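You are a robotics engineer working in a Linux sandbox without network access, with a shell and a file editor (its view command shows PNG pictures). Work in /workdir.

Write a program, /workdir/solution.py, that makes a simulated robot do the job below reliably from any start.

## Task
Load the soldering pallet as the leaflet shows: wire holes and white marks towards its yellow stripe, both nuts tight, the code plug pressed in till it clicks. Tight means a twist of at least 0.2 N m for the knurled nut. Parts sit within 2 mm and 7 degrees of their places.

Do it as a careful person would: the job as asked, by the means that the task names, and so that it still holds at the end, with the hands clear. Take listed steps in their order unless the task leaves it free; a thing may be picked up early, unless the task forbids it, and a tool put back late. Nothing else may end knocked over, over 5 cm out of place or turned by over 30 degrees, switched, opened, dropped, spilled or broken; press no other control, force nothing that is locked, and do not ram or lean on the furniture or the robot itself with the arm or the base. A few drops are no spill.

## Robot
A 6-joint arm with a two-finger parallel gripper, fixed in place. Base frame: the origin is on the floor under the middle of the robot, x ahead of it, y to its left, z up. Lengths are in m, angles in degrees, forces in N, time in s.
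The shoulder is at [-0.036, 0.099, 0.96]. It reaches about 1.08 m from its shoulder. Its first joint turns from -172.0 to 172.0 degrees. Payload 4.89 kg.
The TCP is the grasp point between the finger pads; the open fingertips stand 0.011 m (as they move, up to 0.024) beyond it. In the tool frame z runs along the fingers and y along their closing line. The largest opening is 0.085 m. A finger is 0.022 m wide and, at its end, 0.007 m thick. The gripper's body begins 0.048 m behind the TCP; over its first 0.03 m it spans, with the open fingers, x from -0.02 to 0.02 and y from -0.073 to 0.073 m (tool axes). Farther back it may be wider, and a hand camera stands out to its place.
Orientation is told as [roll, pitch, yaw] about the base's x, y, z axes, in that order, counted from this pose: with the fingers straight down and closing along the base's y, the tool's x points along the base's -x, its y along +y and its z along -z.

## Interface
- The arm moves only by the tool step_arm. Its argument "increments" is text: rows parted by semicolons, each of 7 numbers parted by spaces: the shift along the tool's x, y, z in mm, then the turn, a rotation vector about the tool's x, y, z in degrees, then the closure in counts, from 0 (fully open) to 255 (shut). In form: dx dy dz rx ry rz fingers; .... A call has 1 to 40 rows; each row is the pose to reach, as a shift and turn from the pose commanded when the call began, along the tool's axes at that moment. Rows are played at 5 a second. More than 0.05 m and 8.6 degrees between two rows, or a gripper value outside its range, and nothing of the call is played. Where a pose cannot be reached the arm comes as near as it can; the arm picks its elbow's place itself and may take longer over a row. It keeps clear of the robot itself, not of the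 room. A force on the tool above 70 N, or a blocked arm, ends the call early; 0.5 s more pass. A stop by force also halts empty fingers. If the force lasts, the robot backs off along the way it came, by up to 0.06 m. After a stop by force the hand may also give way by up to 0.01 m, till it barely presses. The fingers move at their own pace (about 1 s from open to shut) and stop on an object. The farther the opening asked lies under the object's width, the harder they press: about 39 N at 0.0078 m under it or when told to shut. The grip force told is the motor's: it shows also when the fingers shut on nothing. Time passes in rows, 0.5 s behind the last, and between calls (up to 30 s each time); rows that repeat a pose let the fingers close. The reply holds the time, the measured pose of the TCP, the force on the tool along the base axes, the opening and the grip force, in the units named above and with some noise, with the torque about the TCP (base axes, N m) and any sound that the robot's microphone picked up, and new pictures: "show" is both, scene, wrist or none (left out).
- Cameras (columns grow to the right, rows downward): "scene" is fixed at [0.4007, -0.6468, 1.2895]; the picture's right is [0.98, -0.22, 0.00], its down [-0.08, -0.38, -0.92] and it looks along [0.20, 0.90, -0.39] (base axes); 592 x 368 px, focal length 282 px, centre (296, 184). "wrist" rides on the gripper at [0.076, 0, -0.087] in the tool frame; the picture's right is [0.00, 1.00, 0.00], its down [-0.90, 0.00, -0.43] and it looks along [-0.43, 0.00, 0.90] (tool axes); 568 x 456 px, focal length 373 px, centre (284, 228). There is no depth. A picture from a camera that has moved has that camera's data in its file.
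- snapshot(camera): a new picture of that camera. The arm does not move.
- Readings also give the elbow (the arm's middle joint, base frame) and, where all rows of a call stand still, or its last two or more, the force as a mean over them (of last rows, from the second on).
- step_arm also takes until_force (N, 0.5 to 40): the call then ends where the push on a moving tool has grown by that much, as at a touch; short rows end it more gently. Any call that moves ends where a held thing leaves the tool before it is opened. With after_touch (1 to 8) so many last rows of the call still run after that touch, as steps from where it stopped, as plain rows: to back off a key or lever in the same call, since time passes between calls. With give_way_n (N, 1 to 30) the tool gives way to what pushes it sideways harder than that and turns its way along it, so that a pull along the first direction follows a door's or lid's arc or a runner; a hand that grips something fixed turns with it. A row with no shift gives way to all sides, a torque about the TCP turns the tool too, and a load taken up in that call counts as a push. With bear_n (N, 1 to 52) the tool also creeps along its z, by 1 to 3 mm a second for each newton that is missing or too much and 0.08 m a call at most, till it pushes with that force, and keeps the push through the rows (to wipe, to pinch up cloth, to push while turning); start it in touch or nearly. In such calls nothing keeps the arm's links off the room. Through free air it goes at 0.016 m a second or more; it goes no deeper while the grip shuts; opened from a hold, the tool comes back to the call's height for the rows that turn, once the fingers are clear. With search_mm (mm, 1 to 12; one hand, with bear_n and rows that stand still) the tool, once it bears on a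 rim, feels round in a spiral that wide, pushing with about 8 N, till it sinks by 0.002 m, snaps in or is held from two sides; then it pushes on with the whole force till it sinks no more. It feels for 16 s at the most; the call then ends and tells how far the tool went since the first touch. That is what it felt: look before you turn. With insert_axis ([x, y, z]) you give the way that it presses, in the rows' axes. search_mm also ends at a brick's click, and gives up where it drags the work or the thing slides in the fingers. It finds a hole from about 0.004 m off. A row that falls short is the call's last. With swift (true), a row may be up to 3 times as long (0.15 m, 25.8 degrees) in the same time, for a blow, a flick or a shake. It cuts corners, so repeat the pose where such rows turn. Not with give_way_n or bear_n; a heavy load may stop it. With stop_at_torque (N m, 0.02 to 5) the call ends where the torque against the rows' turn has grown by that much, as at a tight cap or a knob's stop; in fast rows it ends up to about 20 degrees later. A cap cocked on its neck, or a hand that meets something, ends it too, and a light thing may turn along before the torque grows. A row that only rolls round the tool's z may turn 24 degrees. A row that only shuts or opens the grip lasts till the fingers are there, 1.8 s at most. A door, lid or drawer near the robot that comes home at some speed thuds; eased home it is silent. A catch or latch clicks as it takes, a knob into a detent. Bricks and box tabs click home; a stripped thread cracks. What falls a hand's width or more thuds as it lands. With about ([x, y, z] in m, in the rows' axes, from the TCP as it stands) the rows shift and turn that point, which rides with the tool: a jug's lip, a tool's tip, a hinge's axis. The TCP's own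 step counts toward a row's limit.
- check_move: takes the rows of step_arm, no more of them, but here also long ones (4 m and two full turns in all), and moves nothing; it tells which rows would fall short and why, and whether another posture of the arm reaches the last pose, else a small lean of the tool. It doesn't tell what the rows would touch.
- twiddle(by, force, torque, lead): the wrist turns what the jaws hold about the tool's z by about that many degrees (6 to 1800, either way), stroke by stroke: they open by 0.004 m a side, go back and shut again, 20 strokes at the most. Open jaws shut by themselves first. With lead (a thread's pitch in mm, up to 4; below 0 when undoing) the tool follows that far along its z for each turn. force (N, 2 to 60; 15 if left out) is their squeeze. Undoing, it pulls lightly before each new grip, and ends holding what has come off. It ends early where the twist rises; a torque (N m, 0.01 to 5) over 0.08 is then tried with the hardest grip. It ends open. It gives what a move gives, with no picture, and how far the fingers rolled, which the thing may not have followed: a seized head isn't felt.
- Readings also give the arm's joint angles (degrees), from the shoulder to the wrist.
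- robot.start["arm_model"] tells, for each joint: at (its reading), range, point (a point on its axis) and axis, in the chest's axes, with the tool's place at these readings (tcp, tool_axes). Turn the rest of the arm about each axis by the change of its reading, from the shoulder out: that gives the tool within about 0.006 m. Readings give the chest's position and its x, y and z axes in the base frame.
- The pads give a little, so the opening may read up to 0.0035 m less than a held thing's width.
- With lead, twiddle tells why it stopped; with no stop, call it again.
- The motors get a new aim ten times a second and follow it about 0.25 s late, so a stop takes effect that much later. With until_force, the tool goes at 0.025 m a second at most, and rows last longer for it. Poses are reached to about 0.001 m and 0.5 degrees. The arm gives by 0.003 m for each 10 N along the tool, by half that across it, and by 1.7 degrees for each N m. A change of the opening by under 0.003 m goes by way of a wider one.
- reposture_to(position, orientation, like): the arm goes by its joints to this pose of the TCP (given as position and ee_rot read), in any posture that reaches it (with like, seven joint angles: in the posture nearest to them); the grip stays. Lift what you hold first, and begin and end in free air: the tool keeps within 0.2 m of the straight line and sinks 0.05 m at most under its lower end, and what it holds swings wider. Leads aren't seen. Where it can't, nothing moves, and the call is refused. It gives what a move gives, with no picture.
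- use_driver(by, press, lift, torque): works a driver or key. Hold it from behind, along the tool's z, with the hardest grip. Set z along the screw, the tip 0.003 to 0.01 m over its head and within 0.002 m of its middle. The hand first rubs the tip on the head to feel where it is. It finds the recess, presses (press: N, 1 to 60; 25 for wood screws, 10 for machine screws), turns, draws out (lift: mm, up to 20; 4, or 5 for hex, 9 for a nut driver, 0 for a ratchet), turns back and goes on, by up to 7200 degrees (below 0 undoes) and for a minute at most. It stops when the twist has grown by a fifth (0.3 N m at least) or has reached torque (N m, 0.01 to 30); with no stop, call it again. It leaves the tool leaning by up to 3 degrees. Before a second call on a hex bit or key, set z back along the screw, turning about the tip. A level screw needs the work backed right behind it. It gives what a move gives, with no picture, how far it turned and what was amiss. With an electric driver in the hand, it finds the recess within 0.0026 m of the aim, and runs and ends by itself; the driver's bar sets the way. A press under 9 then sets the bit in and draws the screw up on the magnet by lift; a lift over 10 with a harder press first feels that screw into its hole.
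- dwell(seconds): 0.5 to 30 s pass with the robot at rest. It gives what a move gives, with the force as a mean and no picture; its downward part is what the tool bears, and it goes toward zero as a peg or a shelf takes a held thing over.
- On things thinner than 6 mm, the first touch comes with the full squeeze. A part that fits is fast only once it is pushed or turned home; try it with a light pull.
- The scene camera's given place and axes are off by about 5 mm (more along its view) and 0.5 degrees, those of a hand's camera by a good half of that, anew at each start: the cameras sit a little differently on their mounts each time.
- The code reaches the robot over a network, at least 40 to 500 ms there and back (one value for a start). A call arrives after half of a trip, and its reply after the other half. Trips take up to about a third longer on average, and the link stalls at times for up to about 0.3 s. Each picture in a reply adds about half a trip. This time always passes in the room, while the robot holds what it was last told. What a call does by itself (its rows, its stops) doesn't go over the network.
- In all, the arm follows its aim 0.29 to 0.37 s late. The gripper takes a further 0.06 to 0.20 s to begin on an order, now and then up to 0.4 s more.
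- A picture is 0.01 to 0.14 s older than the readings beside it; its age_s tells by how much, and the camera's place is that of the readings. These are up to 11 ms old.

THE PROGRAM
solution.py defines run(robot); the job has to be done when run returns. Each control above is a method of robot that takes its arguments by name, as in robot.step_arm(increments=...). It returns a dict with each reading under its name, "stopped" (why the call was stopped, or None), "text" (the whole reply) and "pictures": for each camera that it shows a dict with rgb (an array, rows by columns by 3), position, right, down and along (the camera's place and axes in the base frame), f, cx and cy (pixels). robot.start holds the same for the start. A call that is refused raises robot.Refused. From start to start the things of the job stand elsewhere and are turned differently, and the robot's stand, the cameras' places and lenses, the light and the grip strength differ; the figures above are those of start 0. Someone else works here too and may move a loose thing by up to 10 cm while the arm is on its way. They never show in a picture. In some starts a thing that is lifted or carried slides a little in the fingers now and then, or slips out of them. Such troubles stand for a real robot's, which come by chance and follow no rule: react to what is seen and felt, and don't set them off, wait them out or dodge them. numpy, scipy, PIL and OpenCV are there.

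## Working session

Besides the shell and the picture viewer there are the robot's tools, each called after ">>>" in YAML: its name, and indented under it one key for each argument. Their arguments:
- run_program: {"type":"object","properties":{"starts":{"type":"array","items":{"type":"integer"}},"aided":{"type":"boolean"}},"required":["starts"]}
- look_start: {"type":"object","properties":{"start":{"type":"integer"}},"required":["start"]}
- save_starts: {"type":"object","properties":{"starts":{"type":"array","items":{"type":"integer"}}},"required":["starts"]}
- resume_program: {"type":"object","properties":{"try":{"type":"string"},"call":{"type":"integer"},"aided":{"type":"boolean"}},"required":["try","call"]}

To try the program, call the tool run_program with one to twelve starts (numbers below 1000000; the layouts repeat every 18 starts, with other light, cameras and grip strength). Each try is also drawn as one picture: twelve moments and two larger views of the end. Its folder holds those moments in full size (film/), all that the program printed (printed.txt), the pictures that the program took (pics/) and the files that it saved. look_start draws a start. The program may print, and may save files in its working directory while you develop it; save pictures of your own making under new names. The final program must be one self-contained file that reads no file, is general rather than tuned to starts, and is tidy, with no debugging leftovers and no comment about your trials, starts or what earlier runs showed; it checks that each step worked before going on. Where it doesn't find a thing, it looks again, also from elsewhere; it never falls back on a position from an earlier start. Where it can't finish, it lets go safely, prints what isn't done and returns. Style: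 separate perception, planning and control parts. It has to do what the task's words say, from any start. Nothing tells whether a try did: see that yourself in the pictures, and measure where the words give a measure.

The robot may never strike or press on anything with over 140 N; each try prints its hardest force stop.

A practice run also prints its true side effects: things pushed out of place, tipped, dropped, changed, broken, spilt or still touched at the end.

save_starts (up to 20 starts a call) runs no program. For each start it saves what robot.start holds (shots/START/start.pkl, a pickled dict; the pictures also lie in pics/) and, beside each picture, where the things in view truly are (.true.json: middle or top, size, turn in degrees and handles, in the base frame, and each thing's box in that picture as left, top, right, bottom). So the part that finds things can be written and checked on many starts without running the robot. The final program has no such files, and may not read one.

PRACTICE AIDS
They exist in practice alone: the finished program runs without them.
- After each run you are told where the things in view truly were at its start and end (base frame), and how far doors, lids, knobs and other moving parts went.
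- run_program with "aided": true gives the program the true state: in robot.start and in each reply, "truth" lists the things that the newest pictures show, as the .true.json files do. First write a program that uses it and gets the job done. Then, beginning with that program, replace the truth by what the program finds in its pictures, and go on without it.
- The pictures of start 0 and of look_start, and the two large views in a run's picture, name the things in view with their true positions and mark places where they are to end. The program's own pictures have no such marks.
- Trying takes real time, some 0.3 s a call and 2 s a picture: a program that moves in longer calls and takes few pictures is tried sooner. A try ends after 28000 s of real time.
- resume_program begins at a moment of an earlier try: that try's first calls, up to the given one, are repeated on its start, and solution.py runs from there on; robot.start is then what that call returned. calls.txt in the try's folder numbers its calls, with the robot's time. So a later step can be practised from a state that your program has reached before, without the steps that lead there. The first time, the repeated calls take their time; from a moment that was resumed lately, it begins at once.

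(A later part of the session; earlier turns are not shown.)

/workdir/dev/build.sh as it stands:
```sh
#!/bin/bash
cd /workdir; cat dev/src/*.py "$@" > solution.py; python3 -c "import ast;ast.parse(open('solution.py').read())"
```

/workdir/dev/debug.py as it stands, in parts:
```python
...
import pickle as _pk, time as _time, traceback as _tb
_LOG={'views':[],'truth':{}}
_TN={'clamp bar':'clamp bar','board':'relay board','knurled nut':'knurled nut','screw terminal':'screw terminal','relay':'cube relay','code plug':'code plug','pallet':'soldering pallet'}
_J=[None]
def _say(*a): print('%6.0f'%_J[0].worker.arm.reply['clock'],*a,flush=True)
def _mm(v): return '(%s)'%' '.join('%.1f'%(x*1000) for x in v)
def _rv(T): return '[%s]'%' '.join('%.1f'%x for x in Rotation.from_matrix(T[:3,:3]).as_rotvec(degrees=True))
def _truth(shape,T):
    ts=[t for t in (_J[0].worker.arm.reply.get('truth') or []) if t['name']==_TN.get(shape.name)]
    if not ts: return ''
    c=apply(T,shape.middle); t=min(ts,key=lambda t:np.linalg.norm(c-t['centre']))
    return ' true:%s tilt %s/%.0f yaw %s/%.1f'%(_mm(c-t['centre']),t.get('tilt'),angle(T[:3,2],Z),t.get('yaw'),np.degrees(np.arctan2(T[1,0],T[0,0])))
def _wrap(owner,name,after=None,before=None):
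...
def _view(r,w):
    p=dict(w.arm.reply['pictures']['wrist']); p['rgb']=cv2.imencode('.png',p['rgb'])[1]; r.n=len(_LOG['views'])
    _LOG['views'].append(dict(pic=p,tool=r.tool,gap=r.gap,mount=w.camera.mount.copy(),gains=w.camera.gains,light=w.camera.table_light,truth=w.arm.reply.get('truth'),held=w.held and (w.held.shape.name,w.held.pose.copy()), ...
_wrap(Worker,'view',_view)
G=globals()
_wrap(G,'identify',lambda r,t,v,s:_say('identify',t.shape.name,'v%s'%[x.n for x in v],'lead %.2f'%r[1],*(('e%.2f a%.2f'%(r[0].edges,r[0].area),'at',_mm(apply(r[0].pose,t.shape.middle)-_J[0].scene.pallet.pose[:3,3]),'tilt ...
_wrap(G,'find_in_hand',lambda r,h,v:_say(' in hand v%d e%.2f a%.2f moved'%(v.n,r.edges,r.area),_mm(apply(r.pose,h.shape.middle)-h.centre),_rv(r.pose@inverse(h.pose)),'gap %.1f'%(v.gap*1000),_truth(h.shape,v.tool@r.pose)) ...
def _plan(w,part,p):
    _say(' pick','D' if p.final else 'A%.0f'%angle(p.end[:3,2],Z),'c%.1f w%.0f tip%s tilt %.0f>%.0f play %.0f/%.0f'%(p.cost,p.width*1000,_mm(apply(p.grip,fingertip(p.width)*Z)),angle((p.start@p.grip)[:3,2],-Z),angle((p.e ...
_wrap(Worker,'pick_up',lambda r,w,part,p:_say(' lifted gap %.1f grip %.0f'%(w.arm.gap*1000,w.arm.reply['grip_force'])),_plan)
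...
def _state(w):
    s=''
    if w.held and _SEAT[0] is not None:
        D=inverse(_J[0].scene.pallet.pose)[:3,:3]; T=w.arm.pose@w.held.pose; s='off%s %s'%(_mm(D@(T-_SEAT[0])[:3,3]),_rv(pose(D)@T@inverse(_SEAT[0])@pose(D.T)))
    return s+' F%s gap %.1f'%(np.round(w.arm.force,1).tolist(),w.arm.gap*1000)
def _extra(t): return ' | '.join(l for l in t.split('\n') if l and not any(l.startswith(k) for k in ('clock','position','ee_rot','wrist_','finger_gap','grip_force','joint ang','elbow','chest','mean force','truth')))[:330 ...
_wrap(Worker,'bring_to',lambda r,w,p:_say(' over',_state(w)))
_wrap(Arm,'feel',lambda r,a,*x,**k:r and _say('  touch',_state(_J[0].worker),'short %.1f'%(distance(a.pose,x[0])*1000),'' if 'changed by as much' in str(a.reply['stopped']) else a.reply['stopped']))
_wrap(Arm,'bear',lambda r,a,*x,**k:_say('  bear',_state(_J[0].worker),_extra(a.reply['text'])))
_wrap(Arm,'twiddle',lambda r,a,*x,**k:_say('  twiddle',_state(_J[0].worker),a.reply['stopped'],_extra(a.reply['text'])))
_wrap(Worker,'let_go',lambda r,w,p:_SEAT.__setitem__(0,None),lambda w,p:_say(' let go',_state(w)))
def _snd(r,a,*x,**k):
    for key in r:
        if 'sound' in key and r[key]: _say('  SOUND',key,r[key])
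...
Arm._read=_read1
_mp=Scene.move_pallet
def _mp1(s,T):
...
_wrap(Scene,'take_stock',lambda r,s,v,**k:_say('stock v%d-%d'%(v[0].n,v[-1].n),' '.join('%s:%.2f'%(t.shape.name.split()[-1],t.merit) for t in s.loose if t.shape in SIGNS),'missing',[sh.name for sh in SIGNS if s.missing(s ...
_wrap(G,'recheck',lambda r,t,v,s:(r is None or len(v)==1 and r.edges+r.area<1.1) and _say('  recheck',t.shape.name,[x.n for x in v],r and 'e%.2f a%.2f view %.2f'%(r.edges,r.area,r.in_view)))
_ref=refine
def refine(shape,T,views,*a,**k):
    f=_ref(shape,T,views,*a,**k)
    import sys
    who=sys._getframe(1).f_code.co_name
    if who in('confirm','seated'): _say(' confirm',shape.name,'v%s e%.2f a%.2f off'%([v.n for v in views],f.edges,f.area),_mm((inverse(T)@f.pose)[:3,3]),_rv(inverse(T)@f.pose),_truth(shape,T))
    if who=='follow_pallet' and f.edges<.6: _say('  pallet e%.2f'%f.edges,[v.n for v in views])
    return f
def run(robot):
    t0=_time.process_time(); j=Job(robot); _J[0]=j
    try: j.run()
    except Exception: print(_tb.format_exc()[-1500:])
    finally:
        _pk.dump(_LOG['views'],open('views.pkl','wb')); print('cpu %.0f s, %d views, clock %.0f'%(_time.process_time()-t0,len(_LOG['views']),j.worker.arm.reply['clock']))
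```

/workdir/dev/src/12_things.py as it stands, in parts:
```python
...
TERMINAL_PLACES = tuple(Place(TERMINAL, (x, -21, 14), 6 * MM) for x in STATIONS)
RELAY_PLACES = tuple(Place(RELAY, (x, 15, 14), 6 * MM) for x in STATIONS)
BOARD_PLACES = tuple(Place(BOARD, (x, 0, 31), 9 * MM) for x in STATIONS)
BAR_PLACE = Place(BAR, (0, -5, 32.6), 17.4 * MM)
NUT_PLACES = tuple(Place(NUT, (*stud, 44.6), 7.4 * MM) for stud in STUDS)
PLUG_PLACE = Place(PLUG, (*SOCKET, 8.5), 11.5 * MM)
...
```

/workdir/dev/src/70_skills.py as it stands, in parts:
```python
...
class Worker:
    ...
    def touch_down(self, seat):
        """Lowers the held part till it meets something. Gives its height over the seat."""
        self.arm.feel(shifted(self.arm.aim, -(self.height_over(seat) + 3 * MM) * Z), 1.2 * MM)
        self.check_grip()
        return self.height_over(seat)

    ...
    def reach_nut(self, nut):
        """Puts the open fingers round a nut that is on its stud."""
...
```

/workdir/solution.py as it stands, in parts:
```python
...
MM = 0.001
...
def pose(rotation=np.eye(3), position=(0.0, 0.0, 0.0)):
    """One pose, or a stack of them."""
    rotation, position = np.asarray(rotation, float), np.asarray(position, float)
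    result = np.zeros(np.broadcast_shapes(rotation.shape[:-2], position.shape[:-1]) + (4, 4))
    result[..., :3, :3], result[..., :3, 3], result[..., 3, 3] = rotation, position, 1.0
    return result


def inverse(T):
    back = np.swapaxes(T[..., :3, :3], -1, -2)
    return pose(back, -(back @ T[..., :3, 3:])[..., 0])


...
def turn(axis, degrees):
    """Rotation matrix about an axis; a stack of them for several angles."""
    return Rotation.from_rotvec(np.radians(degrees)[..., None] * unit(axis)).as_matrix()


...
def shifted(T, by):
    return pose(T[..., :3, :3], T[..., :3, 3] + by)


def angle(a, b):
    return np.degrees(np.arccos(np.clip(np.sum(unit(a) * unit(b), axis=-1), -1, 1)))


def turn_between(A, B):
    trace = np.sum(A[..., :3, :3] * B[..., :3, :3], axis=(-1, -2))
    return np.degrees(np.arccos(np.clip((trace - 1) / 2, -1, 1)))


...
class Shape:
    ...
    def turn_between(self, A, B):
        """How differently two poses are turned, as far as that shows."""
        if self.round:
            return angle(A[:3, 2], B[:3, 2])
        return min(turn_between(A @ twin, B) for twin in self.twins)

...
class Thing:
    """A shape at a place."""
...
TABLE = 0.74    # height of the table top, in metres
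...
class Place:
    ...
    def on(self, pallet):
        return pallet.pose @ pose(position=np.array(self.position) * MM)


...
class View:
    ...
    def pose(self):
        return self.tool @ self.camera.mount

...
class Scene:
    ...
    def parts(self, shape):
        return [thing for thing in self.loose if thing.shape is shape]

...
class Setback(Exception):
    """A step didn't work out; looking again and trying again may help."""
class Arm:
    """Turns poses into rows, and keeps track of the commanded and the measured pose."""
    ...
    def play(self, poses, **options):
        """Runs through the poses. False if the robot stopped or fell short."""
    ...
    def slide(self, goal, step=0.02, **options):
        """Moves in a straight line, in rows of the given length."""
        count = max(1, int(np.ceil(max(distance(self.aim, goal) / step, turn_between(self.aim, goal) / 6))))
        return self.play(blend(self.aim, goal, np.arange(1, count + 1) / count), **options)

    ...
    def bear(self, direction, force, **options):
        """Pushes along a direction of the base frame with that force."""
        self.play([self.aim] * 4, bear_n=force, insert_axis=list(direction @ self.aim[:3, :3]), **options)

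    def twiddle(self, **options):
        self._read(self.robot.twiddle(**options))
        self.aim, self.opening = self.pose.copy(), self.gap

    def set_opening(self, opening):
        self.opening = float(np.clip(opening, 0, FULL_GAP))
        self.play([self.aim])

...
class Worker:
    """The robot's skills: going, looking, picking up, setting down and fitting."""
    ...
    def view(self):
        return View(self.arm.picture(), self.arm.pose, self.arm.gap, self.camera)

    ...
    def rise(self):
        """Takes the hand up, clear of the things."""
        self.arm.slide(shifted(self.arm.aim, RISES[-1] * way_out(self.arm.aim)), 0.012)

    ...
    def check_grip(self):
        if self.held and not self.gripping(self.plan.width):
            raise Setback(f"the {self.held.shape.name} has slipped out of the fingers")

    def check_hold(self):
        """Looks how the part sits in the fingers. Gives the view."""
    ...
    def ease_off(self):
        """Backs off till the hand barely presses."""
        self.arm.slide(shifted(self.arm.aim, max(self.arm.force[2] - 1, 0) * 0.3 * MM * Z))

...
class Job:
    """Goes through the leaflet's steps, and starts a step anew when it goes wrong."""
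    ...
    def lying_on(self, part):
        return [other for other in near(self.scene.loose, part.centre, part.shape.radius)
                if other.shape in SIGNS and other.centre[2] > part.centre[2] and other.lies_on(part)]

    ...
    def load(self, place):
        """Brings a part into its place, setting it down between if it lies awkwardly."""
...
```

```bash
cd /workdir && python3 - <<'E'
s=open('dev/debug.py').read()
s=s.replace("_LOG={'views':[],'truth':{}}","_LOG={'views':[],'calls':[]}; _CAP=[2600]")
s=s.replace("p['rgb']=cv2.imencode('.png',p['rgb'])[1]; r.n","p.pop('rgb'); r.n").replace("dict(pic=p,","dict(pic=p,call=len(_LOG['calls']),")
s=s.replace("'D' if p.final else","'D' if p.pallet is not None else")
s=s.replace("_pk.dump(_LOG['views'],","_pk.dump(_LOG,")
i=s.index('def _snd'); j=s.index('_mp=Scene')
s=s[:i]+'''_call0=Arm._call
class _Cap(BaseException): pass
def _call1(self,control,**k):
    if self.reply['clock']>_CAP[0]: raise _Cap()
    aim=self.aim.copy(); _call0(self,control,**k); r=self.reply
    _LOG['calls'].append(dict(control=control,args=k,aim=aim,pose=self.pose,reply={a:b for a,b in r.items() if a not in('pictures','truth')}))
    for key in r:
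        if key not in _KEYS and r[key] is not None: _say('  KEY',key,r[key])
    if r['stopped'] and not any(w in r['stopped'] for w in ('changed by as much','it sank and bears','torque asked for')): _say('  STOP',r['stopped'],np.round(self.force,1).tolist())
_KEYS=['stopped','text','clock','position','ee_rot','wrist_force','wrist_torque','finger_gap','grip_force','joint angles','elbow','chest position','chest axes','pictures','truth','mean force','fingers rolled','strokes',"joints allow a turn about the tool's z of",'the tool went since the first touch']
Arm._call=_call1
'''+s[j:]
s=s.replace("""'chest','mean force','truth')))[:330]""","""'chest','mean force','truth','joints allow','stopped')))[:200]""")
s=s.replace("""_say('  bear',_state(_J[0].worker),""","""_say('  bear',x,_state(_J[0].worker),str(a.reply['stopped'])[:14],""")
s=s.replace("""_say('  twiddle',_state(_J[0].worker),a.reply['stopped'],""","""_say('  twiddle',k['by'],'z %.1f'%((a.pose[2,3]-TABLE)*1000),_state(_J[0].worker),str(a.reply['stopped'])[:40],""")
s=s.replace("lambda r,t,v,s:(r is None or","lambda r,t,v,s,*x:(r is None or")
i=s.index('_ref=refine'); j=s.index('def run(robot)')
s=s[:i]+'''_ref=refine
def refine(shape,T,views,*a,**k):
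    f=_ref(shape,T,views,*a,**k)
    import sys
    who=sys._getframe(1).f_code.co_name
    if who=='seen_in_place' and len(views)==1: _LAST[0]=f
    if who=='follow_pallet' and f.edges<.6: _say('  pallet e%.2f'%f.edges,[v.n for v in views])
    return f
_LAST=[None]
def _sip(r,place,pal,views,scr):
    f=r or (_LAST[0] if len(views)==1 else None); T=place.on(pal)
    _say(' in place' if r else ' NOT in place',place.shape.name,'v%s'%[v.n for v in views],*(('e%.2f a%.2f w%.2f'%(f.edges,f.area,f.in_view),_mm((inverse(T)@f.pose)[:3,3]),_rv(inverse(T)@f.pose)) if f else ()),_truth(place.shape,T))
_wrap(G,'seen_in_place',_sip)
'''+s[j:]
s=s.replace("    except Exception: print","    except _Cap: print('CAP')\n    except Exception: print")
s=s.replace("j=Job(robot); _J[0]=j","j=Job(robot); _J[0]=j; _setup(robot)")
s=s.replace("G=globals()","G=globals()\ndef _setup(robot): pass")
open('dev/debug.py','w').write(s)
import pickle
ids={tuple(pickle.load(open('shots/%d/start.pkl'%k,'rb'))['position']):k for k in range(20)}
open('dev/ids.py','w').write('_IDS=%r\n'%ids)
E
cat > dev/exp1.py <<'E'
# ---- dev only: sub-jobs
_T,_R,_B,_N=TERMINAL_PLACES,RELAY_PLACES,BOARD_PLACES,NUT_PLACES; _A=(BAR_PLACE,); _P=(PLUG_PLACE,)
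_SUB={4:(_B,_A,_N,_P),11:(_B,_A,_N,_P),5:(_T[:1],_B,_A,_N,_P),9:(_B,_A,_N,_P),15:(_B,_A,_N,_P),0:(_B,_A,_N,_P),
      14:(_P,_T+_R,_B),17:(_P,_R,_A,_N),7:(_P,_T[:2],_A,_N),1:(_P,_T[:1],_A,_N),3:(_P,_T[:1]+_R[:1],_A,_N),2:(_P,_R[:1],_B,_A,_N)}
_V={}
def _setup(robot):
    k=_IDS[tuple(robot.start['position'])]; _V['k']=k; G['STAGES']=_SUB[k]; _CAP[0]=950
    _V['force']={4:15,11:35,5:25,9:25,15:35,0:15}.get(k,25); print('start',k,_V)
_np0=Job.next_part
def _np1(self,place):
    p=_np0(self,place); parts=self.scene.parts(place.shape)
    if self.scene.lying_on(Thing(place.shape,place.on(self.scene.pallet))): return p
    return max(parts,key=lambda q:round(angle(q.pose[:3,2],Z)/15)+5*len(self.scene.lying_on(q))+q.merit*.1)
Job.next_part=_np1
def _nuts(w):
    w.view(); ts=w.arm.reply.get('truth') or []
    _say('   truth',[(t['name'][-3:],round(t['centre'][1],3),t['foot_top_z'][0],t['yaw'],t['tilt']) for t in ts if t['name'] in('knurled nut','clamp bar') and t['centre'][2]>.775])
def _start_nut(self,place,seat):
    self.touch_down(seat)
    if _V['k']!=0:
        self.arm.bear(8,search_mm=3); self.arm.ease_off()
    self.check_grip(); _nuts(self)
    for by in ((360,360,360) if _V['k'] in (4,11,7) else (1080,)):
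        self.arm.twiddle(by=by,force=_V['force'],lead=1.0); _nuts(self)
        if self.arm.reply['stopped']: break
    return True
Worker.start_nut=_start_nut
def _tighten(self,nut):
    self.reach_nut(nut); rolled=0.; a=self.arm
    for _ in range(5):
        a.twiddle(by=1800,force=_V['force'],torque=0.3,lead=1.0); rolled+=a.reply['fingers rolled']; stop=a.reply['stopped']; _nuts(self)
        if stop: break
    if 'torque asked' in str(stop):
        a.set_opening(.018); T=a.pose.copy(); t0=a.reply['wrist_torque'][2]
        a.play(a.aim@pose(turn(Z,np.arange(1,21)*.6)),stop_at_torque=.25)
        _say('   proof turned %.1f torque %.2f>%.2f grip %.0f'%(turn_between(T,a.pose),t0,a.reply['wrist_torque'][2],a.reply['grip_force']),a.reply['stopped'])
        a.set_opening(.04); _nuts(self)
    self.rise()
    if 'torque asked' not in str(stop): raise Setback('not tight')
    return rolled
Worker.tighten=_tighten
def _press(self,place,seat):
    a=self.arm; self.touch_down(seat)
    if _V['k']%2: a.set_opening(0); _say('  shut grip',a.reply['grip_force'],_state(self))
    a.bear(8,search_mm=3)
    for f in (14,20,28,36,46):
        if 'click' in a.reply['text']: break
        a.bear(f)
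    a.ease_off(); _say('  eased',_state(self))
    a.slide(shifted(a.aim,1.5*MM*Z)); _say('  pulled',_state(self)); a.slide(shifted(a.aim,-1.5*MM*Z)); self.check_hold()
    return True
Worker.press_in=_press
E
dev/build.sh dev/debug.py dev/ids.py dev/exp1.py && python3 -m pyflakes solution.py 2>&1 | head; cat > dev/mock.py <<'E'
"""a crude stand-in robot: follows rows exactly, shows the nearest stored picture; only to catch crashes"""
E
python3 -c "
import importlib.util,sys
sp=importlib.util.spec_from_file_location('s','/workdir/solution.py'); m=importlib.util.module_from_spec(sp); sys.modules['s']=m; sp.loader.exec_module(m); print('ok')"
```

```text
python3.13: No module named pyflakes
ok
```

```bash
cd /workdir && cat > dev/lint.py <<'E'
import ast,builtins,sys,re,symtable
src=open(sys.argv[1] if len(sys.argv)>1 else '/workdir/solution.py').read(); tree=ast.parse(src)
top=symtable.symtable(src,'s','exec'); defined={s.get_name() for s in top.get_symbols() if s.is_assigned() or s.is_imported() or s.is_namespace()}
used=set()
def walk(t):
    for s in t.get_symbols():
        if s.is_referenced() and (s.is_global() or t is top):
            used.add(s.get_name())
            if s.get_name() not in defined and not hasattr(builtins,s.get_name()): print('undefined',s.get_name(),'in',t.get_name())
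        if t.get_type()=='function' and s.is_local() and not s.is_referenced() and s.get_name() not in('_','self') and not any(s.get_name() in [x.get_name() for x in c.get_symbols()] for c in t.get_children()): print('unused local',s.get_name(),'in',t.get_name())
    for c in t.get_children(): walk(c)
walk(top)
print('unused globals',sorted(n for n in defined-used if not n.startswith('_')))
attrs={n.attr for n in ast.walk(tree) if isinstance(n,ast.Attribute) and isinstance(n.ctx,ast.Load)}
meths={f.name for c in ast.walk(tree) if isinstance(c,ast.ClassDef) for f in c.body if isinstance(f,ast.FunctionDef)}
stored={n.attr for n in ast.walk(tree) if isinstance(n,ast.Attribute) and isinstance(n.ctx,ast.Store)}|{f.target.id for c in ast.walk(tree) if isinstance(c,ast.ClassDef) for f in c.body if isinstance(f,ast.AnnAssign)}
print('unused methods/attrs',sorted(m for m in (meths|stored)-attrs if not m.startswith('__')))
own={n.attr for n in ast.walk(tree) if isinstance(n,ast.Attribute) and (isinstance(n.value,ast.Name) and n.value.id in('self','arm','scene','worker','plan','place') or isinstance(n.value,ast.Attribute) and n.value.attr in('arm','scene','worker','plan','planner','mover'))}
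print('unknown attrs',sorted(own-meths-stored))
print('long lines',sum(len(l)>110 for l in src.split('\n')),'of',src.count('\n'))
E
python3 dev/lint.py
```

```text
unused local .0 in genexpr
unused local local in depth
unused local .0 in genexpr
unused local .0 in genexpr
unused local .0 in genexpr
unused local .0 in genexpr
unused local .0 in genexpr
unused local .0 in genexpr
unused local .0 in genexpr
unused local size in look_alikes
unused local .0 in genexpr
unused local views in rank
unused local points in layer
unused local .0 in genexpr
unused local .0 in genexpr
unused local .0 in genexpr
unused local screens in find_standing
unused local .0 in genexpr
unused local near in find_leaflet
unused local .0 in genexpr
unused local .0 in genexpr
unused local point in near
unused local reach in near
unused local spread in best
unused local axes in best
unused local thing in without
unused local shape in parts
unused local .0 in genexpr
unused local .0 in genexpr
unused local .0 in genexpr
unused local .0 in genexpr
unused local base in route
unused local rise in route
unused local pull in route
unused local up in aside
unused local .0 in genexpr
unused local .0 in genexpr
unused local target in look
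unused local reach in look
unused local above in look
unused local points in look_around
unused local screens in look_around
unused local way in look_around
unused local place in start_nut
unused local around in view_pallet
unused local tilt in view_pallet
unused local views in place_leaflets
unused local .0 in genexpr
unused local .0 in genexpr
unused local .0 in genexpr
unused local .0 in genexpr
unused local robot in _setup
unused local s in lambda
unused local w in _plan
unused local part in _plan
unused local r in lambda
unused local part in lambda
unused local p in lambda
unused local w in lambda
unused local p in lambda
unused local .0 in genexpr
unused local r in lambda
unused local p in lambda
unused local k in lambda
unused local r in lambda
unused local k in lambda
unused local r in lambda
unused local x in lambda
unused local r in lambda
unused local w in lambda
unused local p in lambda
unused local p in lambda
unused local .0 in genexpr
unused local r in lambda
unused local k in lambda
unused local .0 in genexpr
unused local s in lambda
unused local x in lambda
unused local scr in _sip
unused local place in _start_nut
unused local place in _press
unused globals ['FRONT', 'run']
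unused methods/attrs ['rays']
unknown attrs ['CELL']
long lines 43 of 2427
```

```bash
cd /workdir && sed -i "/unused local/d" dev/lint.py
```

```text
(no output)
```

>>> run_program:
  starts: [4,11,5,9,15,0,14,17,7,1,3,2]
  aided: true

```text
start 4: the simulator could not run this start; take another

start 11: the simulator could not run this start; take another

start 5: the simulator could not run this start; take another

start 9: the simulator could not run this start; take another

start 15: the program ran to its end; ended at 774 s after 342 calls; force stops 0; side effects: none; picture: runs/012_start15/film.png
truly, at the start (base frame, m): relay board middle [0.534, 0.417, 0.754], turned -80.0 degrees; relay board middle [0.548, 0.339, 0.754], turned 100.0 degrees; cube relay middle [0.777, 0.29, 0.751], turned -75.0 degrees; relay board middle [0.568, 0.217, 0.752], turned 101.0 degrees; clamp bar middle [0.666, 0.122, 0.761], turned -6.0 degrees; code plug middle [0.791, 0.195, 0.757], turned -26.0 degrees; plug carton middle [0.492, -0.025, 0.748], turned -85.0 degrees; clamp parts block middle [0.657, 0.094, 0.747], turned -96.0 degrees; blue mailer left inner wall middle [0.585, -0.077, 0.741], turned to 0.0 degrees (shut 90.0, open 0.0); small board rest middle [0.548, 0.339, 0.746], turned -80.0 degrees; blue mailer left wall top middle [0.585, -0.109, 0.741], turned to 0.0 degrees (shut 90.0, open 0.0); soldering pallet middle [0.675, 0.335, 0.766], turned -90.0 degrees; blue mailer left front ear middle [0.5, -0.15, 0.741], turned to -0.0 degrees (shut 90.0, open 0.0); blue mailer left outer wall middle [0.585, -0.142, 0.741], turned to -0.0 degrees (shut 90.0, open 0.0); board case middle [0.755, -0.04, 0.748], turned -6.0 degrees
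truly, at the end (base frame, m): screw terminal middle [0.577, 0.553, 0.759], turned -65.0 degrees; relay board middle [0.675, 0.335, 0.772], turned -90.0 degrees; cube relay middle [0.636, 0.503, 0.748], turned 31.0 degrees; relay board middle [0.675, 0.407, 0.772], turned -90.0 degrees; screw terminal middle [0.765, 0.581, 0.751], turned 149.0 degrees; cube relay middle [0.777, 0.29, 0.751], turned -75.0 degrees; relay board middle [0.628, 0.567, 0.749], turned 15.0 degrees; clamp bar middle [0.666, 0.122, 0.761], turned -6.0 degrees; knurled nut middle [0.584, 0.21, 0.746], turned -65.0 degrees; code plug middle [0.791, 0.195, 0.757], turned -26.0 degrees; flat parts block middle [0.606, 0.571, 0.744], turned -91.0 degrees; soldering pallet middle [0.675, 0.335, 0.766], turned -90.0 degrees; small board rest middle [0.548, 0.339, 0.746], turned -80.0 degrees; leaflet middle [0.938, 0.387, 0.873], turned -86.0 degrees
truly, parts that move: blue mailer left inner wall turns from 90 (shut) to 0 (open) degrees: 0 at the start, 0 to 0 on the way, 0 at the end; blue mailer left wall top turns from 90 (shut) to 0 (open) degrees: 0 at the start, 0 to 0 on the way, 0 at the end; blue mailer left front ear turns from 90 (shut) to 0 (open) degrees: -0 at the start, -0 to -0 on the way, -0 at the end; blue mailer left outer wall turns from 90 (shut) to 0 (open) degrees: -0 at the start, -0 to -0 on the way, -0 at the end; blue mailer left back ear turns from 90 (shut) to 0 (open) degrees: 0 at the start, 0 to 0 on the way, 0 at the end; blue mailer left lid wing turns from 90 (shut) to 0 (open) degrees: 0 at the start, 0 to 0 on the way, 0 at the end; blue mailer back wall turns from 90 (shut) to 0 (open) degrees: -0 at the start, -0 to -0 on the way, -0 at the end; blue mailer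 front wall turns from 90 (shut) to 0 (open) degrees: 0 at the start, 0 to 0 on the way, 0 at the end
6, 75, 77, 74] None
   456 stock v74-77 bar:1.76 nut:1.78 terminal:1.92 terminal:1.74 terminal:1.59 relay:1.68 relay:1.41 relay:1.30 nut:1.74 board:0.00 plug:1.42 missing []
   472 identify board v[78, 79, 80] lead 0.20 e0.96 a0.79 at (-48.1 234.2 8.4) tilt 0  true:(-0.1 0.1 -0.6) tilt 0/0 yaw 15.0/15.4
   472  pick A0 c3.4 w64 tip(0.0 0.0 0.6) tilt 0>0 play 7/7
Setback: the fingers didn't close on the board as they should.
   521 stock v83-86 bar:1.76 nut:1.78 terminal:1.92 terminal:1.74 terminal:1.59 relay:1.68 relay:1.41 relay:1.30 nut:1.74 board:0.00 plug:1.42 missing []
   536 identify board v[87, 88, 89] lead 0.21 e0.96 a0.85 at (-48.2 234.5 8.4) tilt 0  true:(-0.2 0.4 -0.6) tilt 0/0 yaw 15.0/15.0
   536  pick A0 c3.4 w64 tip(0.0 0.0 0.6) tilt 0>0 play 7/7
Setback: the fingers didn't close on the board as they should.
   589 stock v92-95 bar:1.76 nut:1.78 terminal:1.92 terminal:1.74 terminal:1.59 relay:1.68 relay:1.41 relay:1.30 nut:1.74 board:0.00 plug:1.42 missing []
   604 identify board v[96, 97, 98] lead 0.20 e0.94 a0.75 at (-48.0 233.3 8.4) tilt 0  true:(0.1 0.2 -0.6) tilt 0/0 yaw 15.0/15.0
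   604  pick A0 c3.5 w64 tip(0.0 0.0 0.6) tilt 0>0 play 7/7
Setback: the fingers didn't close on the board as they should.
   657 stock v101-104 bar:1.76 nut:1.78 terminal:1.92 terminal:1.74 terminal:1.59 relay:1.68 relay:1.41 relay:1.30 nut:1.74 board:0.00 plug:1.42 missing []
   671 identify board v[105, 106, 107] lead 0.21 e0.92 a0.80 at (-47.7 233.1 8.1) tilt 0  true:(0.3 0.1 -0.9) tilt 0/0 yaw 15.0/15.2
   671  pick A0 c3.9 w64 tip(0.0 0.0 1.0) tilt 0>0 play 7/7
Setback: the fingers didn't close on the board as they should.
   724 stock v110-113 bar:1.76 nut:1.78 terminal:1.92 terminal:1.74 terminal:1.59 relay:1.68 relay:1.41 relay:1.30 nut:1.74 board:0.00 plug:1.42 missing []
   739 identify board v[114, 115, 116] lead 0.22 e0.96 a0.85 at (-47.2 232.2 8.4) tilt 0  true:(-0.2 0.1 -0.6) tilt 0/0 yaw 15.0/14.7
   739  pick A0 c3.5 w64 tip(0.0 0.0 0.6) tilt 0>0 play 7/7
Setback: the fingers didn't close on the board as they should.
Not done: a screw terminal is not in its place; a screw terminal is not in its place; a screw terminal is not in its place; a relay is not in its place; a relay is not in its place; a relay is not in its place; a board is not in its place; a clamp bar is not in its place; a knurled nut is not in its place; a knurled nut is not in its place; a code plug is not in its place; the nuts are not tight.
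cpu 189 s, 118 views, clock 774

start 0: the program did not end by itself; ended at 52 s after 28 calls; force stops 0; side effects: none; picture: runs/012_start0/film.png
truly, at the start (base frame, m): screw terminal middle [0.525, 0.529, 0.751], turned 36.0 degrees; cube relay middle [0.417, 0.526, 0.751], turned -71.0 degrees; relay board middle [0.479, 0.461, 0.754], turned -87.0 degrees; screw terminal middle [0.744, 0.468, 0.751], turned 165.0 degrees; cube relay middle [0.418, 0.601, 0.751], turned -53.0 degrees; relay board middle [0.484, 0.381, 0.754], turned 93.0 degrees; screw terminal middle [0.722, 0.33, 0.751], turned -72.0 degrees; cube relay middle [0.719, 0.624, 0.751], turned 153.0 degrees; relay board middle [0.489, 0.293, 0.754], turned -86.0 degrees; clamp bar middle [0.565, 0.188, 0.761], turned 5.0 degrees; knurled nut middle [0.502, 0.399, 0.761], turned -146.0 degrees; knurled nut middle [0.47, 0.238, 0.746], turned 103.0 degrees; code plug middle [0.532, 0.037, 0.757], turned 43.0 degrees; small board rest middle [0.484, 0.381, 0.746], turned -87.0 degrees; flat parts block middle [0.555, 0.607, 0.744], turned -90.0 degrees; soldering pallet middle [0.625, 0.385, 0.766], turned -90.0 degrees
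truly, at the end (base frame, m): screw terminal middle [0.525, 0.529, 0.751], turned 36.0 degrees; cube relay middle [0.417, 0.526, 0.751], turned -71.0 degrees; relay board middle [0.479, 0.461, 0.754], turned -87.0 degrees; relay board middle [0.484, 0.381, 0.754], turned 93.0 degrees; screw terminal middle [0.722, 0.33, 0.751], turned -72.0 degrees; relay board middle [0.489, 0.293, 0.754], turned -86.0 degrees; clamp bar middle [0.565, 0.188, 0.761], turned 5.0 degrees; knurled nut middle [0.502, 0.399, 0.761], turned -146.0 degrees; knurled nut middle [0.47, 0.238, 0.746], turned 103.0 degrees; code plug middle [0.532, 0.037, 0.757], turned 43.0 degrees; soldering pallet middle [0.625, 0.385, 0.766], turned -90.0 degrees; small board rest middle [0.484, 0.381, 0.746], turned -87.0 degrees; clamp parts block middle [0.561, 0.159, 0.747], turned -85.0 degrees; leaflet middle [0.887, 0.423, 0.873], turned -93.0 degrees; flat parts block middle [0.555, 0.607, 0.744], turned -90.0 degrees; board case middle [0.705, 0.01, 0.748], turned -6.0 degrees
truly, parts that move: blue mailer left inner wall turns from 90 (shut) to 0 (open) degrees: 0 at the start, 0 to 0 on the way, 0 at the end; blue mailer left wall top turns from 90 (shut) to 0 (open) degrees: 0 at the start, 0 to 0 on the way, 0 at the end; blue mailer left outer wall turns from 90 (shut) to 0 (open) degrees: -0 at the start, -0 to -0 on the way, -0 at the end; blue mailer left front ear turns from 90 (shut) to 0 (open) degrees: -0 at the start, -0 to -0 on the way, -0 at the end; blue mailer left back ear turns from 90 (shut) to 0 (open) degrees: 0 at the start, 0 to 0 on the way, 0 at the end; blue mailer left lid wing turns from 90 (shut) to 0 (open) degrees: 0 at the start, 0 to 0 on the way, 0 at the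 end
start 0 {'k': 0, 'force': 15}
    52   pallet moved (3.1 0.4 0.0) [0.0 -0.0 0.1]

start 14: the simulator could not run this start; take another

start 17: the program ran to its end; ended at 951 s after 342 calls; force stops 0; side effects: none; picture: runs/012_start17/film.png
truly, at the start (base frame, m): screw terminal middle [0.516, 0.583, 0.751], turned 88.0 degrees; cube relay middle [0.708, 0.593, 0.748], turned -12.0 degrees; relay board middle [0.601, 0.511, 0.754], turned -95.0 degrees; screw terminal middle [0.523, 0.665, 0.751], turned -17.0 degrees; cube relay middle [0.764, 0.644, 0.748], turned -176.0 degrees; relay board middle [0.594, 0.431, 0.754], turned 85.0 degrees; screw terminal middle [0.84, 0.42, 0.751], turned 12.0 degrees; cube relay middle [0.819, 0.584, 0.751], turned -1.0 degrees; relay board middle [0.587, 0.352, 0.754], turned -95.0 degrees; clamp bar middle [0.567, 0.123, 0.761], turned -87.0 degrees; knurled nut middle [0.595, 0.317, 0.749], turned -173.0 degrees; knurled nut middle [0.516, 0.409, 0.746], turned 71.0 degrees; code plug middle [0.728, 0.049, 0.757], turned 94.0 degrees; plug carton middle [0.542, 0.075, 0.748], turned -85.0 degrees; blue mailer left inner wall middle [0.635, 0.023, 0.741], turned to 0.0 degrees (shut 90.0, open 0.0); blue mailer left wall top middle [0.635, -0.009, 0.741], turned to 0.0 degrees (shut 90.0, open 0.0)
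truly, at the end (base frame, m): screw terminal middle [0.516, 0.583, 0.751], turned 88.0 degrees; cube relay middle [0.74, 0.435, 0.765], turned -90.0 degrees; relay board middle [0.601, 0.511, 0.754], turned -95.0 degrees; screw terminal middle [0.523, 0.665, 0.751], turned -17.0 degrees; cube relay middle [0.74, 0.507, 0.765], turned -90.0 degrees; relay board middle [0.594, 0.431, 0.754], turned 85.0 degrees; screw terminal middle [0.84, 0.42, 0.751], turned 12.0 degrees; cube relay middle [0.74, 0.363, 0.765], turned -90.0 degrees; relay board middle [0.587, 0.352, 0.754], turned -95.0 degrees; clamp bar middle [0.567, 0.123, 0.761], turned -87.0 degrees; knurled nut middle [0.595, 0.317, 0.749], turned -173.0 degrees; knurled nut middle [0.516, 0.409, 0.746], turned 71.0 degrees; code plug middle [0.763, 0.313, 0.766], turned -102.0 degrees; clamp parts block middle [0.674, 0.218, 0.747], turned -93.0 degrees; blue mailer left inner wall middle [0.635, 0.023, 0.741], turned to 0.0 degrees (shut 90.0, open 0.0); plug carton middle [0.542, 0.075, 0.748], turned -85.0 degrees
truly, parts that move: blue mailer left inner wall turns from 90 (shut) to 0 (open) degrees: 0 at the start, 0 to 0 on the way, 0 at the end; blue mailer left wall top turns from 90 (shut) to 0 (open) degrees: 0 at the start, 0 to 0 on the way, 0 at the end; blue mailer left back ear turns from 90 (shut) to 0 (open) degrees: 0 at the start, 0 to 0 on the way, 0 at the end; blue mailer left front ear turns from 90 (shut) to 0 (open) degrees: -0 at the start, -0 to -0 on the way, -0 at the end; blue mailer left outer wall turns from 90 (shut) to 0 (open) degrees: -0 at the start, -0 to -0 on the way, -0 at the end
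0, 71] e0.89 a0.66 w0.80 (0.2 -0.2 0.4) [0.3 -0.9 0.0]  true:(-0.2 0.1 -0.0) tilt 0/0 yaw -90.0/-89.9
   744  in place relay v[69, 70, 71] e0.88 a0.68 w0.81 (0.1 -0.1 0.3) [0.0 -1.2 -0.7]  true:(-0.1 0.1 -0.0) tilt 0/0 yaw -90.0/-89.9
   744  in place relay v[69, 70, 71] e0.85 a0.67 w0.81 (-0.1 0.3 0.2) [0.5 1.0 -0.2]  true:(-0.0 0.1 -0.0) tilt 0/0 yaw -90.0/-89.9
   763 identify clamp bar v[72, 73, 74] lead 0.41 e0.78 a0.58 at (-157.8 -312.8 20.5) tilt 64  true:(0.3 -0.6 -0.5) tilt 63/64 yaw -87.0/93.4
   763  pick A0 c2.6 w18 tip(-0.3 0.0 4.7) tilt 64>8 play 7/7
   785   KEY stopped in row 15 the force on the tool changed by as much as was asked; the commanded pose now lies on the row's line, as far along as the tool got
   785   touch  F[-0.1, -0.6, 0.1] gap 32.5 short 1.4 
Setback: the fingers met something on the way to the clamp bar.
   808   recheck board [80, 77] None
   808 stock v77-80 bar:1.36 board:1.69 board:1.66 nut:1.76 nut:1.72 terminal:1.84 terminal:1.73 terminal:1.73 board:1.39 missing []
   827 identify clamp bar v[81, 82, 83] lead 0.43 e0.79 a0.55 at (-158.0 -312.6 20.3) tilt 65  true:(0.1 -0.5 -0.7) tilt 63/65 yaw -87.0/93.3
   827  pick A0 c2.7 w18 tip(-0.3 0.0 4.7) tilt 64>8 play 7/7
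   842   KEY stopped in row 15 the force on the tool changed by as much as was asked; the commanded pose now lies on the row's line, as far along as the tool got
   842   touch  F[0.4, 0.0, -0.1] gap 32.1 short 3.9 
Setback: the fingers met something on the way to the clamp bar.
   864 stock v86-89 bar:1.33 board:1.69 board:1.66 nut:1.76 nut:1.72 terminal:1.84 terminal:1.73 terminal:1.73 board:1.39 missing []
   881 identify clamp bar v[90, 91, 92] lead 0.28 e0.76 a0.44 at (-157.8 -312.9 20.7) tilt 64  true:(0.3 -0.8 -0.3) tilt 63/64 yaw -87.0/93.4
   881  pick A0 c2.5 w18 tip(-0.3 0.0 4.7) tilt 64>8 play 7/7
   899   KEY stopped in row 15 the force on the tool changed by as much as was asked; the commanded pose now lies on the row's line, as far along as the tool got
   899   touch  F[-0.4, -0.3, -0.4] gap 31.8 short 2.4 
Setback: the fingers met something on the way to the clamp bar.
   923 stock v95-98 bar:1.21 board:1.69 board:1.66 nut:1.76 nut:1.72 terminal:1.84 terminal:1.73 terminal:1.73 board:1.39 missing []
   941 identify clamp bar v[99, 100, 101] lead 0.42 e0.85 a0.58 at (-158.0 -313.3 20.1) tilt 65  true:(0.1 -1.2 -0.9) tilt 63/65 yaw -87.0/93.4
   941  pick A0 c2.9 w18 tip(-0.1 0.0 5.9) tilt 65>8 play 7/7
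CAP
cpu 165 s, 102 views, clock 951

start 7: the simulator could not run this start; take another

start 1: the program ran to its end; ended at 987 s after 372 calls; force stops 0; side effects: none; picture: runs/012_start1/film.png
truly, at the start (base frame, m): screw terminal middle [0.611, 0.674, 0.756], turned -49.0 degrees; cube relay middle [0.784, 0.582, 0.751], turned 4.0 degrees; relay board middle [0.617, 0.503, 0.754], turned -91.0 degrees; screw terminal middle [0.538, 0.502, 0.751], turned 144.0 degrees; cube relay middle [0.61, 0.593, 0.759], turned 107.0 degrees; relay board middle [0.616, 0.423, 0.754], turned 89.0 degrees; screw terminal middle [0.855, 0.317, 0.751], turned 11.0 degrees; cube relay middle [0.533, 0.312, 0.751], turned -10.0 degrees; relay board middle [0.615, 0.343, 0.754], turned -91.0 degrees; clamp bar middle [0.721, 0.077, 0.749], turned -8.0 degrees; knurled nut middle [0.553, 0.101, 0.751], turned 144.0 degrees; knurled nut middle [0.493, 0.289, 0.746], turned -96.0 degrees; code plug middle [0.815, 0.266, 0.757], turned -131.0 degrees; blue mailer left front ear middle [0.55, -0.1, 0.741], turned to -0.0 degrees (shut 90.0, open 0.0); blue mailer front wall middle [0.549, -0.215, 0.741], turned to 0.0 degrees (shut 90.0, open 0.0); plug carton middle [0.542, 0.025, 0.748], turned -85.0 degrees
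truly, at the end (base frame, m): screw terminal middle [0.703, 0.458, 0.765], turned -90.0 degrees; cube relay middle [0.784, 0.582, 0.751], turned 4.0 degrees; relay board middle [0.617, 0.503, 0.754], turned -91.0 degrees; screw terminal middle [0.538, 0.502, 0.751], turned 144.0 degrees; cube relay middle [0.61, 0.593, 0.759], turned 107.0 degrees; relay board middle [0.616, 0.423, 0.754], turned 89.0 degrees; cube relay middle [0.533, 0.312, 0.751], turned -10.0 degrees; relay board middle [0.615, 0.343, 0.754], turned -91.0 degrees; clamp bar middle [0.719, 0.386, 0.777], turned 90.0 degrees; knurled nut middle [0.719, 0.51, 0.795], turned -78.0 degrees; knurled nut middle [0.493, 0.289, 0.746], turned -96.0 degrees; soldering pallet middle [0.724, 0.386, 0.766], turned -90.0 degrees; flat parts block middle [0.643, 0.616, 0.744], turned -86.0 degrees; small board rest middle [0.616, 0.423, 0.746], turned -91.0 degrees; leaflet middle [0.99, 0.302, 0.873], turned -93.0 degrees; clamp parts block middle [0.675, 0.16, 0.747], turned -90.0 degrees
truly, parts that move: blue mailer left front ear turns from 90 (shut) to 0 (open) degrees: -0 at the start, -0 to -0 on the way, -0 at the end; blue mailer front wall turns from 90 (shut) to 0 (open) degrees: 0 at the start, 0 to 0 on the way, 0 at the end; blue mailer left inner wall turns from 90 (shut) to 0 (open) degrees: 0 at the start, 0 to 0 on the way, 0 at the end; blue mailer left wall top turns from 90 (shut) to 0 (open) degrees: 0 at the start, 0 to 0 on the way, 0 at the end; blue mailer left back ear turns from 90 (shut) to 0 (open) degrees: 0 at the start, 0 to 0 on the way, 0 at the end
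0.3 0.2 0.3) tilt 180/180 yaw 111.0/64.6
   753  pick A90 c11.0 w26 tip(0.4 0.0 8.1) tilt 30>60 play 7/7
   777  lifted gap 26.2 grip 20
   783  in hand v87 e0.86 a0.76 moved (-0.7 0.0 0.4) [-0.0 0.0 0.0] gap 26.2  true:(-0.5 0.3 -0.7) tilt 90/90 yaw 150.0/104.7
   791   KEY stopped in row 11 the force on the tool changed by as much as was asked; the commanded pose now lies on the row's line, as far along as the tool got
   791   touch  F[-0.6, 0.3, 0.2] gap 26.2 short 7.4 
   792  let go  F[0.3, -0.3, -0.9] gap 26.2
   811 identify knurled nut v[88, 89, 90] lead 0.30 e0.73 a0.60 at (-113.3 -218.2 27.5) tilt 90  true:(0.6 -0.2 -0.5) tilt 90/90 yaw 150.0/-29.7
   811  pick A15 c1.6 w26 tip(-4.7 0.0 11.1) tilt 22>52 play 7/7
   835  lifted gap 25.4 grip 20
   841  in hand v92 e0.87 a0.83 moved (-0.2 0.0 0.2) [-0.0 -0.0 0.0] gap 25.4  true:(0.5 -0.4 -0.6) tilt 15/15 yaw -162.0/150.1
   848   KEY stopped in row 9 the force on the tool changed by as much as was asked; the commanded pose now lies on the row's line, as far along as the tool got
   848   touch  F[-0.5, 0.1, 0.5] gap 25.4 short 7.9 
   849  let go  F[-0.8, 0.2, -0.1] gap 25.4
   873 identify knurled nut v[93, 94, 95] lead 0.39 e0.85 a0.85 at (-110.1 -219.8 21.0) tilt 0  true:(-0.2 0.2 -0.0) tilt 0/0 yaw -164.0/-40.7
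   873  pick D c0.2 w26 tip(-0.0 0.0 4.6) tilt 0>0 play 7/4
   895  lifted gap 25.5 grip 20
   899  in hand v97 e0.83 a0.89 moved (-0.0 -0.0 0.5) [0.0 0.0 -0.0] gap 25.5  true:(0.1 -0.1 -1.2) tilt 1/0 yaw -83.0/90.3
   903  in hand v98 e0.87 a0.88 moved (-0.0 -0.0 -0.1) [0.0 0.0 -0.0] gap 25.5  true:(0.2 -0.1 -0.7) tilt 1/0 yaw -83.0/90.3
   906  over off(-0.8 -0.5 10.6) [0.0 0.3 -0.2] F[-0.1, -0.5, -0.8] gap 25.5
   908   KEY stopped in row 5 the force on the tool changed by as much as was asked; the commanded pose now lies on the row's line, as far along as the tool got
   908   touch off(0.1 -1.0 5.4) [-0.1 0.2 -0.2] F[-0.5, -0.3, -2.4] gap 26.0 short 8.5 
   919   KEY stopped in row 4 it sank and bears again, or is held from two sides; the commanded pose is now the measured one
   919   bear (8,) off(-4.5 -0.8 -6.2) [-0.3 0.0 -3.4] F[-1.7, -0.9, 6.9] gap 25.1 stopped in row the tool went since the first touch: [0.0003, 0.0046, -0.0112]
   922    truth [('bar', 0.386, 0.771, 90.0, 0), ('nut', 0.509, 0.793, -82.0, 0)]
   987   twiddle 1080 z 66.9 off(1.0 -1.5 -6.9) [0.3 0.6 176.6] F[0.0, -0.1, -0.2] gap 38.0 None fingers rolled: 1080.0 | strokes: 7
CAP
cpu 148 s, 100 views, clock 987

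start 3: the simulator could not run this start; take another

start 2: the simulator could not run this start; take another
```

```bash
cd /workdir && for s in 11 14 2 3 4 5 7 9 0; do echo "$s: $(ls runs/012_start$s/pics | wc -l) pics; $(cat runs/012_start$s/printed.txt | head -3)"; stat -c '%y %n' runs/012_start$s/solution.py runs/012_start$s/printed.txt runs/012_start$s/pics; done; for s in 15 17 1; do stat -c '%y %n' runs/012_start$s/solution.py runs/012_start$s/printed.txt; done
```

```text
11: 32 pics; start 11 {'k': 11, 'force': 35}
Setback: the pallet wasn't found.
    72   pallet moved (1.4 1.1 0.0) [-0.0 -0.0 0.3]
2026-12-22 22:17:31.043292827 +0000 runs/012_start11/solution.py
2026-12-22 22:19:21.499457901 +0000 runs/012_start11/printed.txt
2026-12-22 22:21:28.959463278 +0000 runs/012_start11/pics
14: 32 pics; start 14 {'k': 14, 'force': 25}
    49   pallet moved (-1.5 3.4 0.0) [-0.0 -0.0 -0.2]
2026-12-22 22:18:03.798748075 +0000 runs/012_start14/solution.py
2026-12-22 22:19:17.071457715 +0000 runs/012_start14/printed.txt
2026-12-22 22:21:28.951463277 +0000 runs/012_start14/pics
2: 32 pics; start 2 {'k': 2, 'force': 25}
    54   pallet moved (2.4 1.5 0.0) [0.0 -0.0 0.2]
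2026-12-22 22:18:41.916691959 +0000 runs/012_start2/solution.py
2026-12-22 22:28:14.175480369 +0000 runs/012_start2/printed.txt
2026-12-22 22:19:45.573447370 +0000 runs/012_start2/pics
3: 32 pics; start 3 {'k': 3, 'force': 25}
Setback: the pallet wasn't found.
    76   pallet moved (-1.1 -4.2 0.0) [-0.0 -0.0 -0.1]
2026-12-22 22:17:29.139333175 +0000 runs/012_start3/solution.py
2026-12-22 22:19:23.091457969 +0000 runs/012_start3/printed.txt
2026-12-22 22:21:28.963463278 +0000 runs/012_start3/pics
4: 32 pics; start 4 {'k': 4, 'force': 15}
    47   pallet moved (0.8 -4.4 0.0) [-0.0 -0.0 -0.0]
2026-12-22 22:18:03.823524293 +0000 runs/012_start4/solution.py
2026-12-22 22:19:09.291457387 +0000 runs/012_start4/printed.txt
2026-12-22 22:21:28.963463278 +0000 runs/012_start4/pics
5: 32 pics; start 5 {'k': 5, 'force': 25}
Setback: the pallet wasn't found.
    70   pallet moved (6.3 2.3 0.0) [0.0 -0.0 0.2]
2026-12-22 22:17:29.807599533 +0000 runs/012_start5/solution.py
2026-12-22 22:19:24.011458007 +0000 runs/012_start5/printed.txt
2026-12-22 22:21:28.983463279 +0000 runs/012_start5/pics
7: 32 pics; start 7 {'k': 7, 'force': 25}
    45   pallet moved (4.0 1.2 -0.0) [0.0 -0.0 0.1]
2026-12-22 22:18:00.264271887 +0000 runs/012_start7/solution.py
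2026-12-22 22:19:13.663457571 +0000 runs/012_start7/printed.txt
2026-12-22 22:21:28.951463277 +0000 runs/012_start7/pics
9: 32 pics; start 9 {'k': 9, 'force': 25}
    46   pallet moved (2.0 1.4 0.0) [-0.0 0.0 -0.1]
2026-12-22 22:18:00.256392732 +0000 runs/012_start9/solution.py
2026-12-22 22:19:09.615457400 +0000 runs/012_start9/printed.txt
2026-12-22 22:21:28.951463277 +0000 runs/012_start9/pics
0: 32 pics; start 0 {'k': 0, 'force': 15}
    52   pallet moved (3.1 0.4 0.0) [0.0 -0.0 0.1]
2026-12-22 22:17:30.957465095 +0000 runs/012_start0/solution.py
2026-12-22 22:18:37.555456048 +0000 runs/012_start0/printed.txt
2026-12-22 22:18:35.947824830 +0000 runs/012_start0/pics
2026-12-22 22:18:49.397829740 +0000 runs/012_start15/solution.py
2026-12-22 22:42:46.011517141 +0000 runs/012_start15/printed.txt
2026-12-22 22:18:38.286169053 +0000 runs/012_start17/solution.py
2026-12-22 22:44:35.447521757 +0000 runs/012_start17/printed.txt
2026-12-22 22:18:40.953357050 +0000 runs/012_start1/solution.py
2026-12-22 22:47:03.251527991 +0000 runs/012_start1/printed.txt
```

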